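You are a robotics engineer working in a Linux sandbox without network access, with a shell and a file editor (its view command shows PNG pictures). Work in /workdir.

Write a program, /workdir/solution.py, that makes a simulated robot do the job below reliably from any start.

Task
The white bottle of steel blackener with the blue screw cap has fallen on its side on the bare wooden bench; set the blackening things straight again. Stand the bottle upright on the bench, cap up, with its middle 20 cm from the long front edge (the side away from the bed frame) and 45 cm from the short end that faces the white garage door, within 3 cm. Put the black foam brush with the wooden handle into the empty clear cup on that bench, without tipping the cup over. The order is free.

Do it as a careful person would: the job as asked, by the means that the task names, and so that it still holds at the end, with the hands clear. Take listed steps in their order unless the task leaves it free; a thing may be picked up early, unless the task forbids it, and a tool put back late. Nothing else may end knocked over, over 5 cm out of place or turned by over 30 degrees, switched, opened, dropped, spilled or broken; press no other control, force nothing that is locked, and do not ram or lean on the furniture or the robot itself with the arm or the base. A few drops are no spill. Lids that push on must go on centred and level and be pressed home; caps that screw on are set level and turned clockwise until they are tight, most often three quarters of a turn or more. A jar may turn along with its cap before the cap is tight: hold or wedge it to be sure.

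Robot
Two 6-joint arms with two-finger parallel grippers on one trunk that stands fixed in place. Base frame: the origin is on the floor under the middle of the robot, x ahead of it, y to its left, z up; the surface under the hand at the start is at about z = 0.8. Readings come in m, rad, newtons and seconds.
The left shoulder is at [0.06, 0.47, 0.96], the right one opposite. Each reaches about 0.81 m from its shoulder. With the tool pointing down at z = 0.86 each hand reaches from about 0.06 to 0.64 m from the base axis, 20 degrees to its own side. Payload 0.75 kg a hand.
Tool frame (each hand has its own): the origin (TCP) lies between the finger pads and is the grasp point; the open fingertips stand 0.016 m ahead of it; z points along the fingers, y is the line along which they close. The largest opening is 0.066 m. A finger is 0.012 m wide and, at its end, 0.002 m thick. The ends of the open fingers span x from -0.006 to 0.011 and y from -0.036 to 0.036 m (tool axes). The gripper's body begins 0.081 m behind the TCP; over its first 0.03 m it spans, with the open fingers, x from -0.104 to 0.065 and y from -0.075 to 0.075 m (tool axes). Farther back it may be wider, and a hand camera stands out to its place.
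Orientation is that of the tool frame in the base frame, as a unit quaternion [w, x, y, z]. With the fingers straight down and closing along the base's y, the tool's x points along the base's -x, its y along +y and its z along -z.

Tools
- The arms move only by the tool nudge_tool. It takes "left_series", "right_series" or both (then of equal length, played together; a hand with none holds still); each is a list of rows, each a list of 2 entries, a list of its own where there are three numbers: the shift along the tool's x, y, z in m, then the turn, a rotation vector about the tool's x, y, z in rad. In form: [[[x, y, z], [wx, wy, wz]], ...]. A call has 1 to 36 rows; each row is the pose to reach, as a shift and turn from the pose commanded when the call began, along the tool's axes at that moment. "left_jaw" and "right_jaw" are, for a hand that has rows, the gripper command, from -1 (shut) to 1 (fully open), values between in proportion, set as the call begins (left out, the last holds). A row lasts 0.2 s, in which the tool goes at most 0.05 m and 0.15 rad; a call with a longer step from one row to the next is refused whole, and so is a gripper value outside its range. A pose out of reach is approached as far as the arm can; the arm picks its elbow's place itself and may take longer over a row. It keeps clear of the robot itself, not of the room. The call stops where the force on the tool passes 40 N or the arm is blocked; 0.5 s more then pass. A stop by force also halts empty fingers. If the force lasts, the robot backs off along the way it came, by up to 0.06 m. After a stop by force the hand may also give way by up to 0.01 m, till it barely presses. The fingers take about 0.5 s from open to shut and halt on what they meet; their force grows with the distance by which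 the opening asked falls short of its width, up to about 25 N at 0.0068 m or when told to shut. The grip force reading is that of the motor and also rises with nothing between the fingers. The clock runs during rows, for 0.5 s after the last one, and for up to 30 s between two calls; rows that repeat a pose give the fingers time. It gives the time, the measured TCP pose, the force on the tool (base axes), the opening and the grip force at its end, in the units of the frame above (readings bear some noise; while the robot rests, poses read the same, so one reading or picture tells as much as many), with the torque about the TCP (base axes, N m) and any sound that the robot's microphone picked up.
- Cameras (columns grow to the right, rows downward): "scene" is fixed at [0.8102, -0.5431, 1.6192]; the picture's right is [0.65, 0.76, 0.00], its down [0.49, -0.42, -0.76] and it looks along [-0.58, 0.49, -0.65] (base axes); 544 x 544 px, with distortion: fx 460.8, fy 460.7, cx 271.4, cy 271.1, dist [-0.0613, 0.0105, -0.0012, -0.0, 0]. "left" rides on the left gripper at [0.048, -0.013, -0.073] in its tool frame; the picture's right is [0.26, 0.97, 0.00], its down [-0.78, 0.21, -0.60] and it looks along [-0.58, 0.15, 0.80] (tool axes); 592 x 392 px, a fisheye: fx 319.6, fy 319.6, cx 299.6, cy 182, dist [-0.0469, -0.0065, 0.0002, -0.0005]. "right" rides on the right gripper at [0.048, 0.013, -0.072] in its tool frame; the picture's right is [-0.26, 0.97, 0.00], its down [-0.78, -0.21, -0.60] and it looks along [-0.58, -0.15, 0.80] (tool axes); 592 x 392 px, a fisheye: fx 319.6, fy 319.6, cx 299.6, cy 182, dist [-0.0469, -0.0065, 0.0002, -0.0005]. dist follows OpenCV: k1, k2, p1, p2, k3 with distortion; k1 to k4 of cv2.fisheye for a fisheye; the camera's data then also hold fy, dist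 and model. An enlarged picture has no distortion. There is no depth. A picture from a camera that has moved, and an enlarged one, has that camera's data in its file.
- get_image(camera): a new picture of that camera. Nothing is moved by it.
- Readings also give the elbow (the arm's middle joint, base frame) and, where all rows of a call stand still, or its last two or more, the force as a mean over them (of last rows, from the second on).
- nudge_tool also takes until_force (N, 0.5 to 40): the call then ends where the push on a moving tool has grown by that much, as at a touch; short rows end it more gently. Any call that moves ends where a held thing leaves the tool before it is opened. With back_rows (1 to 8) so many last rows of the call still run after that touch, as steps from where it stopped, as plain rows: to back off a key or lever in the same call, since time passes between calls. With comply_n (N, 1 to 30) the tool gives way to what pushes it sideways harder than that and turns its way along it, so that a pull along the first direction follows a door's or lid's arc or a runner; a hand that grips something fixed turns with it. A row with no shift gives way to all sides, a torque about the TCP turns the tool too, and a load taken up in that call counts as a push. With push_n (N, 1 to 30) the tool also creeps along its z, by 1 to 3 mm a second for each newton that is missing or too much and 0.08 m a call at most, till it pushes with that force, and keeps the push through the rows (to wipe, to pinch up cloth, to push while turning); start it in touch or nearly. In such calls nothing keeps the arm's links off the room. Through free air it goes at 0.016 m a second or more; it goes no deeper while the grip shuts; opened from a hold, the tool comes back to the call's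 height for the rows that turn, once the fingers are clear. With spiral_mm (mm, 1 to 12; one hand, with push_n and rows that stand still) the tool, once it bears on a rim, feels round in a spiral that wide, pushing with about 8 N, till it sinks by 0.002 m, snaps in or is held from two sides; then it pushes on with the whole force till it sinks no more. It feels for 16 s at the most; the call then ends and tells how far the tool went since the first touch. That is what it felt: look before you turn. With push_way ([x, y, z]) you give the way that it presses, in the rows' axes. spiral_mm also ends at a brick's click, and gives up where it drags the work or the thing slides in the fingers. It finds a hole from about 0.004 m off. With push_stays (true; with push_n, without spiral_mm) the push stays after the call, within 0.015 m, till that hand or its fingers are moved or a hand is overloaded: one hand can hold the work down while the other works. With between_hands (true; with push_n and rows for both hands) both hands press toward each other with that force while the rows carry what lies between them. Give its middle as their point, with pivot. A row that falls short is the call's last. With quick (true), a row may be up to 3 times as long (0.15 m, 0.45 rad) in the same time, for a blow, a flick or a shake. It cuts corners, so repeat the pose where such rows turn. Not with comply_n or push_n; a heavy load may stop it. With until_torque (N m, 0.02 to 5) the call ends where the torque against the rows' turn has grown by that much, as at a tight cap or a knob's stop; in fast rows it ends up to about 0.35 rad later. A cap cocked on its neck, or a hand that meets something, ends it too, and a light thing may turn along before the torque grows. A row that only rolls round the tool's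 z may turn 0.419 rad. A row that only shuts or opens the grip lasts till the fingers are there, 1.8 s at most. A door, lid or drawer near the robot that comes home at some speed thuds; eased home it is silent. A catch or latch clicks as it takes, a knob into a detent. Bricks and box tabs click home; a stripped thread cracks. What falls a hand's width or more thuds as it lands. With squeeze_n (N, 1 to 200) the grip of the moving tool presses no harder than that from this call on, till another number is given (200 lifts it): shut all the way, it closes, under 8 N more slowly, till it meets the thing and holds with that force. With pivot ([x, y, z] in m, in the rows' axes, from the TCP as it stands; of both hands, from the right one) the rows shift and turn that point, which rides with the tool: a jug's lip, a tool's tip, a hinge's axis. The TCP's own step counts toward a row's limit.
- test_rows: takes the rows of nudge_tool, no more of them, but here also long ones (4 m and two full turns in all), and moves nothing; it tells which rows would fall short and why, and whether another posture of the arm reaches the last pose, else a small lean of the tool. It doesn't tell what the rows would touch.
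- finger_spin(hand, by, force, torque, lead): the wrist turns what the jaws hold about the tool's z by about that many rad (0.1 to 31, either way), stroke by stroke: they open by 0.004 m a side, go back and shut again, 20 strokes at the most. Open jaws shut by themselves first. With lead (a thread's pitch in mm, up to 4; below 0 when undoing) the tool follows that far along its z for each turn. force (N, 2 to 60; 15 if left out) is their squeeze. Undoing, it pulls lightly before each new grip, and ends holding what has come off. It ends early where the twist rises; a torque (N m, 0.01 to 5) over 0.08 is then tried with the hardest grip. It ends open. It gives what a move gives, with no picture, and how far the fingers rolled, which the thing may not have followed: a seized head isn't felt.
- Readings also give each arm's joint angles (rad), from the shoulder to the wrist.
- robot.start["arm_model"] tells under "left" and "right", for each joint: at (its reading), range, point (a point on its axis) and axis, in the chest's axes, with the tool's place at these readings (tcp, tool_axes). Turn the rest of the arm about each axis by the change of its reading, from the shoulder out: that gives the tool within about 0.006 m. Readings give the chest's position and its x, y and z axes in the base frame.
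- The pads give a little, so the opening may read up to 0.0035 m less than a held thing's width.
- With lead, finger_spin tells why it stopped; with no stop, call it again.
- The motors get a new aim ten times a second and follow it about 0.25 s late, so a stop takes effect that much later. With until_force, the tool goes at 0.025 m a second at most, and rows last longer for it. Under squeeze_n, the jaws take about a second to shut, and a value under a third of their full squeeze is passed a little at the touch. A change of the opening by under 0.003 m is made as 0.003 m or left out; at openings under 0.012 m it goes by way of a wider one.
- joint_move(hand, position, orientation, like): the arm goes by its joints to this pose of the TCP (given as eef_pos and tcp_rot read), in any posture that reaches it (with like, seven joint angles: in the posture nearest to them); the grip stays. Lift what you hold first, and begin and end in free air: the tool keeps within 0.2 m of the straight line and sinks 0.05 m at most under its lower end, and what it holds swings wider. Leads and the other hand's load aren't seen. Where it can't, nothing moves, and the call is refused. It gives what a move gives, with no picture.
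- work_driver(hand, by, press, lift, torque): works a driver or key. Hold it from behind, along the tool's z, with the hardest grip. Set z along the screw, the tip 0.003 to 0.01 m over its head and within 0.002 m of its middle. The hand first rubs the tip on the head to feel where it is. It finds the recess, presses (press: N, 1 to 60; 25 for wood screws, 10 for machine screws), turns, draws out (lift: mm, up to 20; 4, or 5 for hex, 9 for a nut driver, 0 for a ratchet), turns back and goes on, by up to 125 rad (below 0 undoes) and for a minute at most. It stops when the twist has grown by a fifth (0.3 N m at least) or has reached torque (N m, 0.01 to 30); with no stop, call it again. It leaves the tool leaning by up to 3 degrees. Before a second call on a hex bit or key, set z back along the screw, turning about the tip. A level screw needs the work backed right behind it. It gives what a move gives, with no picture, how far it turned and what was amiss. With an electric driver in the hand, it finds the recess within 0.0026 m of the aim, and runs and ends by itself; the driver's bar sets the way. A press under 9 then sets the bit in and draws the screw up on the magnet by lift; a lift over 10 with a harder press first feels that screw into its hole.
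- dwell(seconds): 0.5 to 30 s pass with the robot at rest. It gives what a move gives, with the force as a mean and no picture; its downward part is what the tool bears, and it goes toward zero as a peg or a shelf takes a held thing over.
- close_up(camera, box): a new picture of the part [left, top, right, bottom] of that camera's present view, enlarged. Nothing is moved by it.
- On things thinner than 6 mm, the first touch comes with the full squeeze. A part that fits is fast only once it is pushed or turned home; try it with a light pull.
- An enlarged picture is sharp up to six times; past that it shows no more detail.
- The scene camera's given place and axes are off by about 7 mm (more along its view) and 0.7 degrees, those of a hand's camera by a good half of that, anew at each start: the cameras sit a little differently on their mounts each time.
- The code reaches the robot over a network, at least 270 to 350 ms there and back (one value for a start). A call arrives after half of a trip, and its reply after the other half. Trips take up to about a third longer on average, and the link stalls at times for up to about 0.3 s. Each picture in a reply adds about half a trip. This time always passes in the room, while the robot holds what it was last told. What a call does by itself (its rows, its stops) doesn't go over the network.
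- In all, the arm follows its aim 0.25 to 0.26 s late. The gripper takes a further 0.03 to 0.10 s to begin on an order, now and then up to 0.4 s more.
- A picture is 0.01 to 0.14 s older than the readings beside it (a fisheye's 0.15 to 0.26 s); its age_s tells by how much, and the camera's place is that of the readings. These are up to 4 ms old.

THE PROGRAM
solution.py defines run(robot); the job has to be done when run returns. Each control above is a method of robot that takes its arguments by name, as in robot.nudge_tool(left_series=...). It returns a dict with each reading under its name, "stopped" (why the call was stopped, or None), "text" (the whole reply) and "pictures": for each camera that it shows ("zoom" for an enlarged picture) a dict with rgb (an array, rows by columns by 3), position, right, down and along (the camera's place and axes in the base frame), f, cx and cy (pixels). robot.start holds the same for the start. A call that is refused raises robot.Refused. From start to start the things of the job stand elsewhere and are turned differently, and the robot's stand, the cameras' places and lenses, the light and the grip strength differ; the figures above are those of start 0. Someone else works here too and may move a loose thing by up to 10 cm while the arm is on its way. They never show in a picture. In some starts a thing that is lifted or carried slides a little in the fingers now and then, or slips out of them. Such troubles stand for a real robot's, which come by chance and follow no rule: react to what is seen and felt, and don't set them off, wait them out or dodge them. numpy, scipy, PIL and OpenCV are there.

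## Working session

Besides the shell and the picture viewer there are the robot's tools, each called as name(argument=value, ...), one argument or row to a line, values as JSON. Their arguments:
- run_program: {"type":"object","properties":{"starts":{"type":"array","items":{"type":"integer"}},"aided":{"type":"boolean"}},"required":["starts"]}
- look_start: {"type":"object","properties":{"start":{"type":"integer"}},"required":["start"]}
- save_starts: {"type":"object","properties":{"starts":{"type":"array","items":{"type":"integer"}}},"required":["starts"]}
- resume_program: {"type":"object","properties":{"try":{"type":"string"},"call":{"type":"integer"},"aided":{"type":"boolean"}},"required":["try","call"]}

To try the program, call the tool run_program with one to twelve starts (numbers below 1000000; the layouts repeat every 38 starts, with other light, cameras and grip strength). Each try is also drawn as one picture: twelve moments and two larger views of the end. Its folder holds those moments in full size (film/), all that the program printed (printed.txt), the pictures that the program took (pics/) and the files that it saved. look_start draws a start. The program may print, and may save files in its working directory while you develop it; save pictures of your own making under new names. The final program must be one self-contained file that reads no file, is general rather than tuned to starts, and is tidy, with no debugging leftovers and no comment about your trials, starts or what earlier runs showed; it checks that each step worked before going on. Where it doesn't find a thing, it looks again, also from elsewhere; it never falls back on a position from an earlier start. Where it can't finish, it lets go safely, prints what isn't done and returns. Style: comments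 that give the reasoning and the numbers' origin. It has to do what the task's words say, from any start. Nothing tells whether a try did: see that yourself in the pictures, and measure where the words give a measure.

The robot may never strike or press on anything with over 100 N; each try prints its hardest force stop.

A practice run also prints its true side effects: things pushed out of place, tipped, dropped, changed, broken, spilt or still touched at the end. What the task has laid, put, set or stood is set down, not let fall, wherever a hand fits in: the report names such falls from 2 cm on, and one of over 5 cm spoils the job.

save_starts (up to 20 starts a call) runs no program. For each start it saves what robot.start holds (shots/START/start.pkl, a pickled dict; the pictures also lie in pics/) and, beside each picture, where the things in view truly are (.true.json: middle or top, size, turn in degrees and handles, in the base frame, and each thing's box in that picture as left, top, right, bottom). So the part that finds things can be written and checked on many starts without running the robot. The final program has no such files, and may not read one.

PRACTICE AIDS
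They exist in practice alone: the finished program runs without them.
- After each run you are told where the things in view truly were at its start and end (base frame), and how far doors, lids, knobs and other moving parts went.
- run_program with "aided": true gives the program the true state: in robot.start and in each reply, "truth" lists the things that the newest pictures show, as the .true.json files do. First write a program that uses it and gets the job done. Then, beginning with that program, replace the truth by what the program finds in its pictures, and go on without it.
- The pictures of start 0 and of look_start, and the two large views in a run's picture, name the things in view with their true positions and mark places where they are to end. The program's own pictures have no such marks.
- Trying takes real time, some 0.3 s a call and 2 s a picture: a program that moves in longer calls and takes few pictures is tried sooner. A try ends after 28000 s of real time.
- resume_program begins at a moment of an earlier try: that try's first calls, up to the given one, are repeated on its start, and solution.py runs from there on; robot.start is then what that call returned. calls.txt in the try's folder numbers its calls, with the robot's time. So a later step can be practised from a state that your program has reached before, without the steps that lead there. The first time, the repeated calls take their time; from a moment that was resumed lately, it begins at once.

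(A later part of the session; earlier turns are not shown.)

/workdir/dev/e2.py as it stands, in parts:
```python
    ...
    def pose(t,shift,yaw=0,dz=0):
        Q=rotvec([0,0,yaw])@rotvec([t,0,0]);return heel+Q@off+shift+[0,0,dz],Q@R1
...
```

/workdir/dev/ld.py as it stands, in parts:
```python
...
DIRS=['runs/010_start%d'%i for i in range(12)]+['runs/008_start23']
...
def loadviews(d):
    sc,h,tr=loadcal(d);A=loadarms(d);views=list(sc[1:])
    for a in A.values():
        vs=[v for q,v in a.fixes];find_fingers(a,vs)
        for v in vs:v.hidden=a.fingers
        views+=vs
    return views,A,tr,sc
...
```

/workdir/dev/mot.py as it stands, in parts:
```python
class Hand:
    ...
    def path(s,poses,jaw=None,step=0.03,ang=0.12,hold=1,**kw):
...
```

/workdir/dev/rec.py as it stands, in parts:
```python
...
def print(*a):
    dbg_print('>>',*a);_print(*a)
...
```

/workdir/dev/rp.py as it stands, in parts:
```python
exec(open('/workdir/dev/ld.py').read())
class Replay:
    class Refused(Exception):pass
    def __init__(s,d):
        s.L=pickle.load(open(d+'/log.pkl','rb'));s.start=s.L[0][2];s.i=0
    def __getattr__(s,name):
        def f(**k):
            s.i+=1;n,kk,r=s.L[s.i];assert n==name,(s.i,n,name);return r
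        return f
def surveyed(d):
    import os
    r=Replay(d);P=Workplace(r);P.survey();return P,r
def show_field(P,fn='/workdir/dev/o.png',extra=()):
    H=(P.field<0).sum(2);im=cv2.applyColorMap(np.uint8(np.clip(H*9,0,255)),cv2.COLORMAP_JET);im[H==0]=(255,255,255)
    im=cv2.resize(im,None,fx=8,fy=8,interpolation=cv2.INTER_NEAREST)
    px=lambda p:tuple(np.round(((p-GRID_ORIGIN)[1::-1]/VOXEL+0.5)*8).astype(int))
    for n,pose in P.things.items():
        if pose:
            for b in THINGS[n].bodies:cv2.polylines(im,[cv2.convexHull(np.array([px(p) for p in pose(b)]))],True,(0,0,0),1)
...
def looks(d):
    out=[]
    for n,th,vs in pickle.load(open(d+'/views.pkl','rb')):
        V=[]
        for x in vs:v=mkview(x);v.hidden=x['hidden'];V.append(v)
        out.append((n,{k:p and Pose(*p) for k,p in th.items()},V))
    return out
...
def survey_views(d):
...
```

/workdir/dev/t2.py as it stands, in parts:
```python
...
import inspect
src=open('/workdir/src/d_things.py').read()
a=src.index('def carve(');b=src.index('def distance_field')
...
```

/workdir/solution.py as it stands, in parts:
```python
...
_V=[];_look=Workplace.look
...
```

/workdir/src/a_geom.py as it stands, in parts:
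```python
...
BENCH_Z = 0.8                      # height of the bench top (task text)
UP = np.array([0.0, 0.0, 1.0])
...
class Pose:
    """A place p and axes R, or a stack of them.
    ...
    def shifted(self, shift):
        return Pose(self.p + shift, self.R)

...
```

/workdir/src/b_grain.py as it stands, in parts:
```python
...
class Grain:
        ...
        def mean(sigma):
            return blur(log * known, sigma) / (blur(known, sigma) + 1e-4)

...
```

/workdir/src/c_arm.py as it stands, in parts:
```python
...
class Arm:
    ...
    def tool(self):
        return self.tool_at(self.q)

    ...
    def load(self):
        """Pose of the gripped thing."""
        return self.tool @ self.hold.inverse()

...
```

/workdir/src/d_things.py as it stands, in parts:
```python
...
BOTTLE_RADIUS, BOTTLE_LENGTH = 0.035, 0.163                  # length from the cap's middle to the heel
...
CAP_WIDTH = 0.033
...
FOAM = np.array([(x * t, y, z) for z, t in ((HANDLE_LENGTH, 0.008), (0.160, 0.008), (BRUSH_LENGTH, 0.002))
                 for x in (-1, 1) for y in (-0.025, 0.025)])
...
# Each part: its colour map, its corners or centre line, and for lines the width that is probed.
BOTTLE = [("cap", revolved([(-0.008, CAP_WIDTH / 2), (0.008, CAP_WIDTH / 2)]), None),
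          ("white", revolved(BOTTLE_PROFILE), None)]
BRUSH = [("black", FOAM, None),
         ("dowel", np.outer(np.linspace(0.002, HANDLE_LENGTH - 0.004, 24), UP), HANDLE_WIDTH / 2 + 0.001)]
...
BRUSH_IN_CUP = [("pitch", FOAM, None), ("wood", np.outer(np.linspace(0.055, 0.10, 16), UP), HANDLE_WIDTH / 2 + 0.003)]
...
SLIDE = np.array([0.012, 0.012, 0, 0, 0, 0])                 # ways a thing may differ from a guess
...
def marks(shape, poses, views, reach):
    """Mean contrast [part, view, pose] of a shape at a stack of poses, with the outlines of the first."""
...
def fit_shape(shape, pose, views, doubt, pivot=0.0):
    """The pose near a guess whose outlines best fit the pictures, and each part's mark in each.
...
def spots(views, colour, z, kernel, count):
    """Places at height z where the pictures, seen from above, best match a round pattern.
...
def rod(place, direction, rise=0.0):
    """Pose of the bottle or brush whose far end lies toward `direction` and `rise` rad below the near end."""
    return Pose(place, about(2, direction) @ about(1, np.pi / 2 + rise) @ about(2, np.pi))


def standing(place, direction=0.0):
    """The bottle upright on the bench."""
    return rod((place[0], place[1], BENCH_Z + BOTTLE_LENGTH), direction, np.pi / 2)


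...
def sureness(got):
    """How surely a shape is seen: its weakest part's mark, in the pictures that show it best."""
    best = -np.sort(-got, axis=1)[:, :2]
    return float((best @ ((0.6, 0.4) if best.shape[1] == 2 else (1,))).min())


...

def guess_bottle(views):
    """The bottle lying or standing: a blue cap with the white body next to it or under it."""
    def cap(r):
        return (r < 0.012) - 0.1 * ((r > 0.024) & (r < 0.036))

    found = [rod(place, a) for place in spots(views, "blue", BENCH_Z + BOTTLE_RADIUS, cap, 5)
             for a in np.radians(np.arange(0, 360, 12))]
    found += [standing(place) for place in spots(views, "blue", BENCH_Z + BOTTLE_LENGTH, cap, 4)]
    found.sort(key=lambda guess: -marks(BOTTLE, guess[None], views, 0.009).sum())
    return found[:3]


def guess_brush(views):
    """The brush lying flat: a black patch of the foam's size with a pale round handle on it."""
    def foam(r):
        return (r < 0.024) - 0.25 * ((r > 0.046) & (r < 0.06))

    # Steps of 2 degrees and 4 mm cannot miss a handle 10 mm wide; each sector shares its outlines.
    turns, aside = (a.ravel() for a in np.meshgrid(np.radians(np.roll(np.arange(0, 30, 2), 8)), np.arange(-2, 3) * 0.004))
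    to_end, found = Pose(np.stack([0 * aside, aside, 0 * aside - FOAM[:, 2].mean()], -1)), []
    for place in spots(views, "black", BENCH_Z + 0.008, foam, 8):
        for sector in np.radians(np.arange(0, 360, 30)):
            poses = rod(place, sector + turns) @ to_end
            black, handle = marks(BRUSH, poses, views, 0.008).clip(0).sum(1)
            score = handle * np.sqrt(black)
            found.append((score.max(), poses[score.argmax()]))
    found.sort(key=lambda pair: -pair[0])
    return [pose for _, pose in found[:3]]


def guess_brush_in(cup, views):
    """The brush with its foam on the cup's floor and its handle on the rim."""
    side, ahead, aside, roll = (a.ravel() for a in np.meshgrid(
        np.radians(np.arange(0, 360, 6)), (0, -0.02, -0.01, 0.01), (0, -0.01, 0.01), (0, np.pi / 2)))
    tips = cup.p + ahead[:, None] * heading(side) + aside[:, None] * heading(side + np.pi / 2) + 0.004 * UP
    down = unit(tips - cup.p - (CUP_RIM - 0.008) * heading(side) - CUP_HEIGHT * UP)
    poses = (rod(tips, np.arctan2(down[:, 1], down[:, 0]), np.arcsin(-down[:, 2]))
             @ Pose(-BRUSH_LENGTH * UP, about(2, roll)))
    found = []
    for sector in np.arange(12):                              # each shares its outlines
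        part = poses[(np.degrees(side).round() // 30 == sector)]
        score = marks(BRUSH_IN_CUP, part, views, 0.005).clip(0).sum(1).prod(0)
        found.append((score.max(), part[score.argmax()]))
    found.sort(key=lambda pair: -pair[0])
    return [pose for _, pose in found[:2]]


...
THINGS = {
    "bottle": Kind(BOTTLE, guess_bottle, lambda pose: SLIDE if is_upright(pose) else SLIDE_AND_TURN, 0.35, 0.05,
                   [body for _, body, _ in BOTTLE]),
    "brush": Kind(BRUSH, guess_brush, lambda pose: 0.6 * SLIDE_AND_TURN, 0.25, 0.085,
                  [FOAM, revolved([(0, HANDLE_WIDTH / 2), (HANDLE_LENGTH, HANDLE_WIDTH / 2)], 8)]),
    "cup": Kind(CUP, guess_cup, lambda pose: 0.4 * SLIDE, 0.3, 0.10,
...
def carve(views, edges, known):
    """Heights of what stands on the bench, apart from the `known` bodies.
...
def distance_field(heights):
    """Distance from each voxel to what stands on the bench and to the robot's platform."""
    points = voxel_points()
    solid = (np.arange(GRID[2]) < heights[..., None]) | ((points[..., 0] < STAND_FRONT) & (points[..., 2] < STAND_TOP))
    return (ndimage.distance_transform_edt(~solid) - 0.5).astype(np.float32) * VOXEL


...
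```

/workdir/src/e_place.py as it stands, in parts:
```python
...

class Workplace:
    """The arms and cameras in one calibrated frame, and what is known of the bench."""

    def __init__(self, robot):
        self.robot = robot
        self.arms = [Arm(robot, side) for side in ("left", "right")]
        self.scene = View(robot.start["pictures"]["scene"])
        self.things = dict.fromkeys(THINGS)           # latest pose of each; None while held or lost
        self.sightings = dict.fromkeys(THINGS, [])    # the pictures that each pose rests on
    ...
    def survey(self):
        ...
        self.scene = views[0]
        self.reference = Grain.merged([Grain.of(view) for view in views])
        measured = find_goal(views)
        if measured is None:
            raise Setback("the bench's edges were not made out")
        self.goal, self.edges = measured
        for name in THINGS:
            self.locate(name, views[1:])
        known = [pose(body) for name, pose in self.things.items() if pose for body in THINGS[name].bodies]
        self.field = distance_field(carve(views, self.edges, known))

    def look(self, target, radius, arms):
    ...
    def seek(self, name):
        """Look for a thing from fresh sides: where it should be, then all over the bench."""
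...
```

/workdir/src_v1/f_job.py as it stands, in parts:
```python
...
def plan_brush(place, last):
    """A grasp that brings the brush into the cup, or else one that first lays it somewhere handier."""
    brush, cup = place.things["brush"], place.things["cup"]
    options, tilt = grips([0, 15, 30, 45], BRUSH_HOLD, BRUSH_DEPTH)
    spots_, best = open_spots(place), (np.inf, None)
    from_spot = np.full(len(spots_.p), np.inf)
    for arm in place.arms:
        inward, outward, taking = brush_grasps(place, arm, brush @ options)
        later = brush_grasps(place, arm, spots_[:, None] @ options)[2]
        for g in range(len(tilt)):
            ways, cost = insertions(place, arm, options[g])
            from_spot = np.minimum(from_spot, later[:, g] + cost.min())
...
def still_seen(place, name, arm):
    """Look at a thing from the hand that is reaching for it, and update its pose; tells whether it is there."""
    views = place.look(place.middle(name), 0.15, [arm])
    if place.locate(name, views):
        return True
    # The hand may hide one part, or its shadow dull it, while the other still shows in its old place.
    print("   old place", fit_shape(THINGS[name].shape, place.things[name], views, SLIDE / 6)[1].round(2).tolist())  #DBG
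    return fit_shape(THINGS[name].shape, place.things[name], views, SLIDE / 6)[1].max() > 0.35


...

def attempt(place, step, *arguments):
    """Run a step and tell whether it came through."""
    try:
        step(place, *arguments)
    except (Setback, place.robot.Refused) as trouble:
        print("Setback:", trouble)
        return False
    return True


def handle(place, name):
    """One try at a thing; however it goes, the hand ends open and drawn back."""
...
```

```bash
cd /workdir && python - <<'EOF'
def sub(fn,a,b):
    s=open(fn).read();assert s.count(a)==1,(fn,a,s.count(a));open(fn,'w').write(s.replace(a,b))
f='src/d_things.py'
sub(f,'[(-0.008, CAP_WIDTH / 2), (0.008, CAP_WIDTH / 2)]','[(-0.0055, CAP_WIDTH / 2), (0.007, CAP_WIDTH / 2)]')
sub(f,'''    found = [rod(place, a) for place in spots(views, "blue", BENCH_Z + BOTTLE_RADIUS, cap, 5)
             for a in np.radians(np.arange(0, 360, 12))]
    found += [standing(place) for place in spots(views, "blue", BENCH_Z + BOTTLE_LENGTH, cap, 4)]
    found.sort(key=lambda guess: -marks(BOTTLE, guess[None], views, 0.009).sum())
    return found[:3]
''','''    # The cap's bluest spot may be its lit side, 15 mm off its middle; the label has blue on it too.
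    aside = 0.01 * np.array(list(itertools.product((0, -1, 1), (0, -1, 1), (0,))))
    turns = np.radians((0, -8, 8))[:, None] + np.zeros(len(aside))
    groups = [[rod(place + np.tile(aside, (3, 1)), sector + turns.ravel()) for sector in np.radians(np.arange(0, 360, 24))]
              for place in spots(views, "blue", BENCH_Z + BOTTLE_RADIUS, cap, 6)]
    groups += [[standing(place).shifted(aside)] for place in spots(views, "blue", BENCH_Z + BOTTLE_LENGTH, cap, 4)]
    return best_of(BOTTLE, groups, views, 0.008, 4)
''')
sub(f,'''def guess_bottle(views):''','''def best_of(shape, groups, views, reach, count):
    """The best pose of each of the best groups; a group is a list of stacks of poses with like outlines."""
    found = []
    for group in groups:
        scores = [marks(shape, poses, views, reach).clip(0).sum(1).prod(0) for poses in group]
        k = np.argmax([score.max() for score in scores])
        found.append((scores[k].max(), group[k][scores[k].argmax()]))
    found.sort(key=lambda pair: -pair[0])
    return [pose for _, pose in found[:count]]


def guess_bottle(views):''')
sub(f,'''    to_end, found = Pose(np.stack([0 * aside, aside, 0 * aside - FOAM[:, 2].mean()], -1)), []
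    for place in spots(views, "black", BENCH_Z + 0.008, foam, 8):
        for sector in np.radians(np.arange(0, 360, 30)):
            poses = rod(place, sector + turns) @ to_end
            black, handle = marks(BRUSH, poses, views, 0.008).clip(0).sum(1)
            score = handle * np.sqrt(black)
            found.append((score.max(), poses[score.argmax()]))
    found.sort(key=lambda pair: -pair[0])
    return [pose for _, pose in found[:3]]
''','''    to_end = Pose(np.stack([0 * aside, aside, 0 * aside - FOAM[:, 2].mean()], -1))
    groups = [[rod(place, sector + turns) @ to_end] for place in spots(views, "black", BENCH_Z + 0.008, foam, 8)
              for sector in np.radians(np.arange(0, 360, 30))]
    return best_of(BRUSH, groups, views, 0.008, 3)
''')
sub(f,'''    found = []
    for sector in np.arange(12):                              # each shares its outlines
        part = poses[(np.degrees(side).round() // 30 == sector)]
        score = marks(BRUSH_IN_CUP, part, views, 0.005).clip(0).sum(1).prod(0)
        found.append((score.max(), part[score.argmax()]))
    found.sort(key=lambda pair: -pair[0])
    return [pose for _, pose in found[:2]]
''','''    sectors = np.degrees(side).round() // 30
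    return best_of(BRUSH_IN_CUP, [[poses[sectors == k]] for k in range(12)], views, 0.005, 2)
''')
sub(f,'''    # Steps of 2 degrees and 4 mm cannot miss a handle 10 mm wide; each sector shares its outlines.''','''    # Steps of 2 degrees and 4 mm cannot miss a handle 10 mm wide.''')
EOF
cat > dev/t_find3.py <<'EOF'
exec(open('/workdir/dev/rp.py').read())
import glob
ds=sys.argv[1:] or ['runs/014_start%d'%i for i in(13,3,8,10,11,12)]+['runs/013_start%d'%i for i in(2,4,5,6,7)]+DIRS
for d in ds:
    if d in DIRS:V,A,tr,sc=loadviews(d)
    else:V=survey_views(d)[1:];tr=pickle.load(open(d+'/log.pkl','rb'))[0][2]['truth']
    T={t['name']:t for t in tr} if isinstance(tr,list) else tr
    o=[]
    for name,tn,off in(('bottle','blackener bottle',0.079),('brush','foam brush',0.0875),('cup','mixing cup',0.062)):
        k=THINGS[name];t=time.time();G=k.guesses(V);F=[fit_shape(k.shape,g,V,k.doubt(g),k.middle) for g in G]
        S=[sureness(g) for p,g in F];p=F[np.argmax(S)][0]
        o.append('%s %s e%s t%.1f'%(name[:2],np.round(S,2),((p(off*UP)-T[tn]['centre'])[:2]*1e3).round().astype(int) if tn in T else '-',time.time()-t))
    print(d[5:],' | '.join(o),flush=True)
EOF
timeout 575 python dev/t_find3.py
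```

```text
014_start13 bo [0.66 0.2  0.21 0.66] e[-4  2] t3.3 | br [0.6  0.6  0.31] e[-7  1] t3.0 | cu [0.99 0.03 0.02] e[-5 -1] t0.9
014_start3 bo [0.67 0.3  0.2  0.03] e[ 8 -2] t3.4 | br [0.87 0.87 0.04] e[ 8 -3] t3.3 | cu [1.   0.07 0.06] e[ 7 -2] t1.0
014_start8 bo [0.79 0.36 0.79 0.17] e[0 1] t3.4 | br [0.79 0.79 0.26] e[-1  1] t2.9 | cu [0.97 0.03 0.02] e[-3  0] t0.8
014_start10 bo [0.77 0.16 0.25 0.76] e[1 9] t3.1 | br [0.75 0.74 0.02] e[7 3] t2.7 | cu [0.99 0.07 0.  ] e[7 6] t0.6
014_start11 bo [0.62 0.29 0.19 0.01] e[0 0] t2.3 | br [0.88 0.02 0.08] e[ 2 -1] t2.5 | cu [0.99 0.06 0.07] e[ 1 -1] t0.8
014_start12 bo [0.83 0.16 0.12 0.04] e[1 1] t2.7 | br [0.82 0.31 0.83] e[-2 -2] t2.8 | cu [1.   0.07 0.06] e[ 0 -2] t0.7
013_start2 bo [0.85 0.27 0.85 0.13] e[ 1 -6] t2.5 | br [0.86 0.1  0.29] e[ 0 -7] t3.0 | cu [1.   0.05 0.09] e[-1 -7] t0.6
013_start4 bo [0.8  0.39 0.24 0.8 ] e[0 5] t3.3 | br [0.89 0.89 0.18] e[4 2] t2.6 | cu [1.   0.03 0.05] e[4 4] t1.3
013_start5 bo [0.66 0.66 0.2  0.15] e[ 0 -6] t3.3 | br [0.78 0.   0.79] e[-3 -7] t3.1 | cu [1.   0.1  0.05] e[-2 -7] t0.7
013_start6 bo [0.8  0.36 0.14 0.11] e[ 1 -7] t2.8 | br [0.6  0.6  0.31] e[-3 -6] t3.1 | cu [0.94 0.02 0.04] e[-3 -6] t0.9
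013_start7 bo [0.69 0.3  0.08 0.18] e[ 3 10] t3.5 | br [0.88 0.88 0.17] e[7 8] t2.8 | cu [1.   0.1  0.07] e[ 5 10] t0.9Traceback (most recent call last):
  File "/workdir/dev/t_find3.py", line 12, in <module>
    o.append('%s %s e%s t%.1f'%(name[:2],np.round(S,2),((p(off*UP)-T[tn]['centre'])[:2]*1e3).round().astype(int) if tn in T else '-',time.time()-t))
                                                                   ~~~~~^^^^^^^^^^
TypeError: list indices must be integers or slices, not str
```

```bash
cd /workdir && for d in runs/012_* runs/013_* runs/014_*; do echo $d $(grep "TRUE mixing" $d/dbg.txt | sed 's/ *TRUE mixing cup//' | head -8); done; grep -n -E "TRUE foam|plan brush|fix|Setback" runs/014_start3/dbg.txt | sed -n '1,200p' | grep -v " fix" | cut -c1-120 | head -50
```

```text
runs/012_start0 [1] [0.465, -0.217, 0.862] 89.0 0
runs/012_start1 [1] [0.466, -0.094, 0.862] 90.0 0
runs/012_start2 [1] [0.506, -0.162, 0.862] -167.0 0
runs/013_start2 [1] [0.506, -0.162, 0.862] -167.0 0 [107] [0.508, -0.16, 0.862] -169.0 0
runs/013_start3 [1] [0.462, -0.214, 0.862] -105.0 0
runs/013_start4 [1] [0.56, -0.256, 0.862] 162.0 0
runs/013_start5 [1] [0.559, -0.206, 0.862] 98.0 0
runs/013_start6 [1] [0.492, -0.252, 0.862] -174.0 0
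runs/013_start7 [1] [0.535, -0.135, 0.862] -90.0 0
runs/014_start10 [1] [0.535, -0.185, 0.862] -90.0 0
runs/014_start11 [1] [0.498, -0.198, 0.862] 86.0 0
runs/014_start12 [1] [0.507, -0.207, 0.862] 105.0 0
runs/014_start13 [1] [0.506, -0.219, 0.862] -82.0 0
runs/014_start3 [1] [0.462, -0.214, 0.862] -105.0 0
runs/014_start7 [1] [0.535, -0.135, 0.862] -90.0 0
runs/014_start8 [1] [0.458, -0.201, 0.862] -168.0 0 [140] [0.461, -0.2, 0.862] -167.0 0
runs/014_start9 [1] [0.519, -0.216, 0.862] -84.0 0
2:[1]       TRUE foam brush [0.377, -0.05, 0.808] 121.0 0
32:[46] >> Setback: the robot stopped: stopped in row 26 (left hand): the held thing left the tool; the commanded pose i
70:[98]    plan brush 2.58 SHIFT right 0.0 0.06 0.08 [ 0.383 -0.094] [0. 1.]
73:[102]    plan brush 2.00 SHIFT right 0.0 0.08 0.02 [ 0.383 -0.139] [0. 1.]
76:[105]    plan brush 2.00 SHIFT right 0.0 0.08 0.03 [ 0.383 -0.139] [0. 1.]
77:[106]       TRUE foam brush [0.399, 0.004, 0.808] 123.0 0
78:[107]       TRUE foam brush [0.406, 0.023, 0.808] 124.0 0
81:[109] >> Setback: the brush has been moved
87:[117]    plan brush 3.10 SHIFT left -30.0 0.08 0.53 [ 0.383 -0.049] [0. 1.]
90:[121]    plan brush 2.50 SHIFT left -30.0 0.08 0.54 [ 0.383 -0.049] [0. 1.]
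93:[124]    plan brush 2.49 SHIFT left -30.0 0.08 0.53 [ 0.383 -0.049] [0. 1.]
106:[139]       TRUE foam brush [0.404, 0.024, 0.808] 124.0 0
107:[139] >> Setback: the robot stopped: stopped in row 5 (left hand): the held thing left the tool; the commanded pose 
113:[148]    plan brush 3.09 SHIFT left -30.0 0.08 0.53 [ 0.383 -0.049] [0. 1.]
116:[152]    plan brush 2.47 SHIFT left -30.0 0.08 0.51 [ 0.383 -0.049] [0. 1.]
119:[155]    plan brush 2.47 SHIFT left -30.0 0.08 0.51 [ 0.383 -0.049] [0. 1.]
132:[170]       TRUE foam brush [0.41, 0.02, 0.808] 124.0 0
133:[170] >> Setback: the robot stopped: stopped in row 5 (left hand): the held thing left the tool; the commanded pose 
139:[179]    plan brush 2.98 SHIFT left -30.0 0.08 0.42 [ 0.383 -0.049] [0. 1.]
142:[183]    plan brush 2.55 SHIFT left -30.0 0.08 0.6 [ 0.383 -0.049] [0. 1.]
145:[186]    plan brush 2.55 SHIFT left -30.0 0.08 0.6 [ 0.383 -0.049] [0. 1.]
156:[200]       TRUE foam brush [0.408, 0.019, 0.808] 123.0 0
158:[201]       TRUE foam brush [0.407, 0.022, 0.857] 123.0 1
159:[202]       TRUE foam brush [0.379, 0.043, 0.875] 90.0 2
160:[203]       TRUE foam brush [0.375, 0.043, 0.827] 90.0 1
161:[204]       TRUE foam brush [0.375, 0.04, 0.808] 90.0 0
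176:[223]    plan brush 0.93 right 15.0 True (1, 13) 0.02
179:[227]    plan brush 0.33 right 15.0 True (1, 14) 0.02
182:[230]    plan brush 0.33 right 15.0 True (1, 14) 0.02
194:[245]       TRUE foam brush [0.373, 0.04, 0.854] 89.0 1
195:[246]       TRUE foam brush [0.474, -0.225, 1.044] 132.0 77
196:[247]       TRUE foam brush [0.475, -0.224, 1.034] 140.0 78
201:[251]       TRUE foam brush [0.48, -0.223, 1.02] 138.0 78
202:[252]       TRUE foam brush [0.48, -0.225, 0.891] 140.0 78
204:[253]       TRUE foam brush [0.485, -0.231, 0.888] 137.0 73
```

```bash
cd /workdir && python - <<'EOF'
def sub(fn,a,b):
    s=open(fn).read();assert s.count(a)==1,(fn,a,s.count(a));open(fn,'w').write(s.replace(a,b))
sub('src/d_things.py','SLIDE_AND_TURN, 0.35, 0.05','SLIDE_AND_TURN, 0.42, 0.05')
f='src/e_place.py'
sub(f,'''        known = [pose(body) for name, pose in self.things.items() if pose for body in THINGS[name].bodies]
        self.field = distance_field(carve(views, self.edges, known))
''','''        self.map_obstacles(views)
        for name in THINGS:                           # till it is found, a thing passes for an obstacle
            if not self.things[name] and attempt(self, Workplace.seek, name):
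                self.map_obstacles(views)

    def map_obstacles(self, views):
        known = [pose(body) for name, pose in self.things.items() if pose for body in THINGS[name].bodies]
        self.field = distance_field(carve(views, self.edges, known))
''')
att='''def attempt(place, step, *arguments):
    """Run a step and tell whether it came through."""
    try:
        step(place, *arguments)
    except (Setback, place.robot.Refused) as trouble:
        print("Setback:", trouble)
        return False
    return True


'''
sub('src/f_job.py',att,'')
sub(f,'class Workplace:',att.replace('place.robot.Refused) as trouble:','place.robot.Refused, ValueError) as trouble:      # the last is a fit that broke down').replace('        print("Setback:", trouble)\n','        print("Setback:", trouble)\n        if isinstance(trouble, ValueError): import traceback; print(traceback.format_exc())  #DBG\n')+'class Workplace:')
f='src/f_job.py'
sub(f,'''    print("   old place", fit_shape(THINGS[name].shape, place.things[name], views, SLIDE / 6)[1].round(2).tolist())  #DBG
    return fit_shape(THINGS[name].shape, place.things[name], views, SLIDE / 6)[1].max() > 0.35''',
'''    print("   old place", fit_shape(THINGS[name].shape, place.things[name], views, SLIDE / 4)[1].round(2).tolist())  #DBG
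    return fit_shape(THINGS[name].shape, place.things[name], views, SLIDE / 4)[1].max() > 0.22''')
sub(f,'''    brush, cup = place.things["brush"], place.things["cup"]
''','''    if not place.things["cup"]:
        place.seek("cup")
    brush, cup = place.things["brush"], place.things["cup"]
''')
EOF
cat > dev/rec.py <<'EOF'

# ---- development only
import pickle as _pk, resource as _rs
_R=None;_F=open('dbg.txt','w');_print=print;_L=open('log.stream','wb');_V=open('views.stream','wb')
def dbg_print(*a):
    _print('[%d]'%(_R.n if _R else 0),*a,file=_F,flush=True)
def print(*a):
    dbg_print('>>',*a);_print(*a)
class _Rec:
    def __init__(s,robot):
        s.r=robot;s.start=robot.start;s.Refused=robot.Refused;s.n=0;s.last={};s.truth=None;_pk.dump(('start',{},robot.start),_L)
    def __getattr__(s,name):
        def f(**k):
            try: r=getattr(s.r,name)(**k)
            except s.Refused as e:
                print('REFUSED',name,e);raise
            s.n+=1
            _pk.dump((name,k,dict(r,pictures={}) if name=='nudge_tool' else r),_L);_L.flush()
            if r.get('stopped'):dbg_print('STOP',r['stopped'])
            for t in r.get('truth') or []:
                v=(t.get('centre'),t.get('yaw'),t.get('tilt'))
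                o=s.last.get(t['name'])
                if v[0] and (o is None and t['name'] in('blackener bottle','foam brush','mixing cup') or o is not None and np.abs(np.array(v[0])-o[0]).max()>0.0015):
                    dbg_print('      TRUE',t['name'],*v);s.last[t['name']]=v
                elif v[0] and o is None:s.last[t['name']]=v
            return r
        return f
_run=run
def run(robot):
    global _R
    _R=_Rec(robot)
    try:_run(_R)
    finally:dbg_print('maxrss MB',_rs.getrusage(0).ru_maxrss//1024,'cpu',_rs.getrusage(0).ru_utime)
_look=Workplace.look
def _look2(self,target,radius,arms):
    vs=_look(self,target,radius,arms)
    th={n:(p and (p.p,p.R)) for n,p in self.things.items()}
    for a in self.arms:
        th[a.side]=(a.tool.p,a.tool.R)
        if a.hold:th['load']=(a.load.p,a.load.R)
    _pk.dump((_R.n,th,[dict(rgb=v.rgb,f=v.f,c=v.c,k=v.k,fisheye=v.fisheye,pose=(v.pose.p,v.pose.R),given=(v.given.p,v.given.R),hidden=v.hidden) for v in vs]),_V);_V.flush()
    return vs
Workplace.look=_look2
EOF
python - <<'EOF'
s=open('/workdir/dev/rp.py').read()
s=s.replace("class Replay:","""import os
def stream(d,name):
    if os.path.exists(d+'/'+name+'.pkl'):yield from pickle.load(open(d+'/'+name+'.pkl','rb'));return
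    f=open(d+'/'+name+'.stream','rb')
    while True:
        try:yield pickle.load(f)
        except (EOFError,pickle.UnpicklingError):return
class Replay:""")
s=s.replace("s.L=pickle.load(open(d+'/log.pkl','rb'))","s.L=list(stream(d,'log'))").replace("in pickle.load(open(d+'/views.pkl','rb')):","in stream(d,'views'):")
open('/workdir/dev/rp.py','w').write(s)
EOF
sed -i 's/^exec(open(.\/workdir\/dev\/lib.py.).read())$/&/' dev/ld.py; sh dev/build.sh; python dev/t_plan.py 2>&1 | cut -c1-200
```

```text
0   plan bottle 1.27 left 45.0 True -15.0 1    plan brush 1.14 right 15.0 True (1, 17) 0.26  t0.4
1   plan bottle 1.26 left 45.0 True -15.0 1    plan brush 2.06 left 30.0 True (0, 16) 0.98  t0.5
2   plan bottle 1.31 left 45.0 True -15.0 1    plan brush 1.25 right 15.0 True (1, 29) 0.36  t0.5
3   plan bottle 1.31 left 45.0 True -15.0 1    plan brush 2.47 SHIFT right 0.0 0.06 0.06 [ 0.377 -0.093] [0. 1.]  t0.5
4   plan bottle 2.20 left 30.0 True -75.0 1    plan brush 2.61 SHIFT right -15.0 0.09 0.05 [ 0.427 -0.368] [-0. -1.]  t0.5
5   plan bottle 1.40 left 45.0 True -30.0 1    plan brush 0.89 right 15.0 True (1, 17) 0.03  t0.5
6   plan bottle 1.31 left 45.0 True -15.0 1    plan brush 1.29 right 15.0 True (1, 14) 0.45  t0.3
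7   plan bottle 1.31 left 45.0 True -15.0 1    plan brush 2.37 SHIFT right -15.0 0.09 0.03 [ 0.377 -0.093] [-0. -1.]  t0.5
8   plan bottle 1.27 left 45.0 True -15.0 1    plan brush 1.06 right 30.0 False (1, 14) 0.24  t0.3
9   plan bottle 1.48 left 45.0 True -45.0 1    plan brush 0.90 right 15.0 True (1, 17) 0.03  t0.5
10   plan bottle 1.34 left 45.0 True -30.0 1    plan brush 1.42 right 0.0 True (1, 16) 0.03  t0.5
11   plan bottle 1.34 left 45.0 True -30.0 1    plan brush 2.57 SHIFT right 0.0 0.06 0.02 [ 0.467 -0.458] [0.5 0.9]  t0.5
12   plan bottle 1.35 left 45.0 True -30.0 1    plan brush 0.94 right 15.0 True (1, 28) 0.03  t0.5
13   plan bottle 1.31 left 45.0 True -15.0 1    plan brush 2.67 SHIFT right -15.0 0.05 0.03 [ 0.377 -0.048] [-0. -1.]  t0.5
14   plan bottle 1.26 left 45.0 True -15.0 1    plan brush 1.61 right 0.0 True (1, 15) 0.34  t0.5
15   plan bottle 1.40 left 45.0 True -30.0 1    plan brush 0.95 right 15.0 True (1, 18) 0.03  t0.6
16   plan bottle 1.31 left 45.0 True -15.0 1    plan brush 2.68 SHIFT left 0.0 0.08 0.11 [ 0.377 -0.003] [0. 1.]  t0.2
17   plan bottle 1.35 left 45.0 True -30.0 1    plan brush 2.39 SHIFT right -15.0 0.09 0.05 [ 0.512 -0.369] [-0.9  0.5]  t0.5
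18   plan bottle 1.40 left 45.0 True -30.0 1    plan brush 3.68 SHIFT right -30.0 0.09 0.93 [ 0.562 -0.408] [-0.9  0.5]  t0.3
19   plan bottle 1.29 left 45.0 True -15.0 1    plan brush 0.95 right 30.0 True (1, 18) 0.04  t0.4
20   plan bottle 2.18 left 30.0 True -75.0 1    plan brush 1.85 right 15.0 True (1, 28) 0.94  t0.3
21   plan bottle 1.31 left 45.0 True -15.0 1    plan brush 0.93 right 15.0 True (1, 28) 0.03  t0.5
22   plan bottle 1.31 left 45.0 True -15.0 1    plan brush 1.71 left 30.0 True (0, 15) 0.14  t0.5
23   plan bottle 1.26 left 45.0 True -15.0 1    plan brush 2.03 right 15.0 False (0, 26) 0.23  t0.4
24   plan bottle 1.25 left 45.0 True -15.0 1    plan brush 0.92 right 15.0 True (1, 18) 0.03  t0.6
25   plan bottle 1.25 left 45.0 True -15.0 1    plan brush 1.66 right 45.0 True (0, 26) 0.78  t0.5
26   plan bottle 1.28 left 45.0 True -15.0 1    plan brush 1.75 right 15.0 False (1, 25) 0.03  t0.4
27   plan bottle 1.34 left 45.0 True -30.0 1    plan brush 2.61 SHIFT right 0.0 0.08 0.02 [ 0.377 -0.053] [-0. -1.]  t0.5
28   plan bottle 1.31 left 45.0 True -15.0 1    plan brush 2.23 right 0.0 True (1, 14) 0.96  t0.5
29   plan bottle 1.40 left 45.0 True -30.0 1    plan brush 2.55 SHIFT right -15.0 0.09 0.02 [ 0.427 -0.183] [ 0.5 -0.9]  t0.5
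30   plan bottle 1.25 left 45.0 True -15.0 1    plan brush 0.92 right 15.0 True (1, 18) 0.04  t0.5
31   plan bottle 1.34 left 45.0 True -30.0 1    plan brush 1.41 right 15.0 True (1, 24) 0.48  t0.4
32   plan bottle 1.35 left 45.0 True -30.0 1    plan brush 2.07 right 0.0 True (1, 25) 0.03  t0.5
33   plan bottle 1.27 left 45.0 True -15.0 1    plan brush 1.54 right 0.0 True (1, 14) 0.26  t0.5
34   plan bottle 1.31 left 45.0 True -15.0 1    plan brush 2.50 SHIFT right 0.0 0.08 0.02 [ 0.467 -0.408] [-0.5  0.9]  t0.3
35   plan bottle 1.28 left 45.0 True -15.0 1    plan brush 1.97 right 0.0 True (1, 26) 0.59  t0.6
36   plan bottle 1.29 left 45.0 True -15.0 1    plan brush 1.17 left 30.0 True (0, 15) 0.03  t0.5
37   plan bottle 1.40 left 45.0 True -30.0 1    plan brush 0.91 right 15.0 True (1, 18) 0.03  t0.4
```

run_program(
  starts=[7,9,13,16,17,18],
  aided=true,
)

```text
start 7: the program ran to its end; ended at 364 s after 167 calls; force stops 0; side effects: none; picture: runs/015_start7/film.png
truly, at the start (base frame, m): blackener bottle middle [0.523, 0.167, 0.835], turned 1.0 degrees; bare bench top top [0.705, 0.085, 0.8], turned -90.0 degrees; foam brush middle [0.412, -0.211, 0.808], turned -98.0 degrees; mixing cup middle [0.535, -0.135, 0.862], turned -90.0 degrees
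truly, at the end (base frame, m): blackener bottle middle [0.505, 0.298, 0.884], turned -79.0 degrees; bare bench top top [0.705, 0.085, 0.8], turned -90.0 degrees; foam brush middle [0.543, -0.108, 0.888], turned -99.0 degrees; mixing cup middle [0.535, -0.135, 0.862], turned -90.0 degrees; bottle cap middle [0.505, 0.298, 0.963], turned -79.0 degrees
Done: the bottle stands on its place and the brush is in the cup.

start 9: the program ran to its end; ended at 398 s after 169 calls; force stops 0; side effects: none; picture: runs/015_start9/film.png
truly, at the start (base frame, m): blackener bottle middle [0.523, 0.067, 0.835], turned 1.0 degrees; foam brush middle [0.372, -0.129, 0.808], turned 75.0 degrees; mixing cup middle [0.519, -0.216, 0.862], turned -84.0 degrees; steel centre leg middle [0.515, -0.095, 0.9], turned -90.0 degrees
truly, at the end (base frame, m): blackener bottle middle [0.507, 0.198, 0.884], turned -99.0 degrees; bare bench top top [0.705, -0.015, 0.8], turned -90.0 degrees; foam brush middle [0.547, -0.218, 0.887], turned 171.0 degrees; mixing cup middle [0.519, -0.216, 0.862], turned -84.0 degrees; bottle cap middle [0.507, 0.198, 0.963], turned -99.0 degrees
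Setback: the robot stopped: stopped in row 8 (left hand): the held thing left the tool; the commanded pose is now the measured one
Done: the bottle stands on its place and the brush is in the cup.

start 13: the program ran to its end; ended at 407 s after 192 calls; force stops 0; side effects: none; picture: runs/015_start13/film.png
truly, at the start (base frame, m): blackener bottle middle [0.523, 0.167, 0.835], turned 1.0 degrees; bare bench top top [0.705, 0.085, 0.8], turned -90.0 degrees; foam brush middle [0.358, -0.013, 0.808], turned -119.0 degrees; mixing cup middle [0.506, -0.219, 0.862], turned -82.0 degrees
truly, at the end (base frame, m): blackener bottle middle [0.504, 0.301, 0.884], turned -88.0 degrees; bare bench top top [0.705, 0.085, 0.8], turned -90.0 degrees; foam brush middle [0.502, -0.191, 0.888], turned -74.0 degrees; mixing cup middle [0.506, -0.219, 0.862], turned -82.0 degrees; bottle cap middle [0.504, 0.301, 0.963], turned -88.0 degrees
Setback: the robot stopped: stopped in row 20 (left hand): the held thing left the tool; the commanded pose is now the measured one
Done: the bottle stands on its place and the brush is in the cup.

start 16: the program ran to its end; ended at 458 s after 222 calls; force stops 0; side effects: none; picture: runs/015_start16/film.png
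truly, at the start (base frame, m): blackener bottle middle [0.523, 0.167, 0.835], turned 1.0 degrees; foam brush middle [0.369, 0.02, 0.808], turned -128.0 degrees; mixing cup middle [0.506, -0.253, 0.862], turned -175.0 degrees
truly, at the end (base frame, m): blackener bottle middle [0.501, 0.302, 0.884], turned -92.0 degrees; bare bench top top [0.705, 0.085, 0.8], turned -90.0 degrees; foam brush middle [0.527, -0.273, 0.888], turned 139.0 degrees; mixing cup middle [0.506, -0.253, 0.862], turned -175.0 degrees; bottle cap middle [0.501, 0.302, 0.963], turned -92.0 degrees
Setback: the robot stopped: stopped in row 6 (left hand): the held thing left the tool; the commanded pose is now the measured one
Setback: the robot stopped: stopped in row 6 (right hand): the held thing left the tool; the commanded pose is now the measured one
Done: the bottle stands on its place and the brush is in the cup.

start 17: the program ran to its end; ended at 378 s after 174 calls; force stops 0; side effects: none; picture: runs/015_start17/film.png
truly, at the start (base frame, m): blackener bottle middle [0.523, 0.116, 0.835], turned 1.0 degrees; foam brush middle [0.455, -0.297, 0.808], turned 172.0 degrees; mixing cup middle [0.535, -0.185, 0.862], turned -90.0 degrees; steel centre leg middle [0.515, -0.045, 0.9], turned -90.0 degrees
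truly, at the end (base frame, m): blackener bottle middle [0.507, 0.249, 0.884], turned -107.0 degrees; foam brush middle [0.563, -0.179, 0.888], turned -175.0 degrees; mixing cup middle [0.535, -0.185, 0.862], turned -90.0 degrees; bottle cap middle [0.507, 0.249, 0.963], turned -107.0 degrees
Done: the bottle stands on its place and the brush is in the cup.

start 18: the program ran to its end; ended at 549 s after 245 calls; force stops 0; side effects: foam brush on the floor; foam brush was dropped, not set down; picture: runs/015_start18/film.png
truly, at the start (base frame, m): blackener bottle middle [0.573, 0.167, 0.835], turned 1.0 degrees; bare bench top top [0.755, 0.085, 0.8], turned -90.0 degrees; foam brush middle [0.542, -0.106, 0.808], turned 178.0 degrees; mixing cup middle [0.556, -0.226, 0.862], turned 175.0 degrees
truly, at the end (base frame, m): blackener bottle middle [0.551, 0.295, 0.884], turned -108.0 degrees; bare bench top top [0.755, 0.085, 0.8], turned -90.0 degrees; foam brush middle [0.637, -0.872, 0.008], turned 73.0 degrees; mixing cup middle [0.556, -0.226, 0.862], turned 175.0 degrees; bottle cap middle [0.551, 0.295, 0.963], turned -108.0 degrees
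Setback: the robot stopped: stopped in row 5 (right hand): the held thing left the tool; the commanded pose is now the measured one
Setback: the robot stopped: stopped in row 13 (right hand): the held thing left the tool; the commanded pose is now the measured one
Setback: no grasp of the brush is in reach
Setback: the brush was not found
Not done: put the brush into the cup.
```

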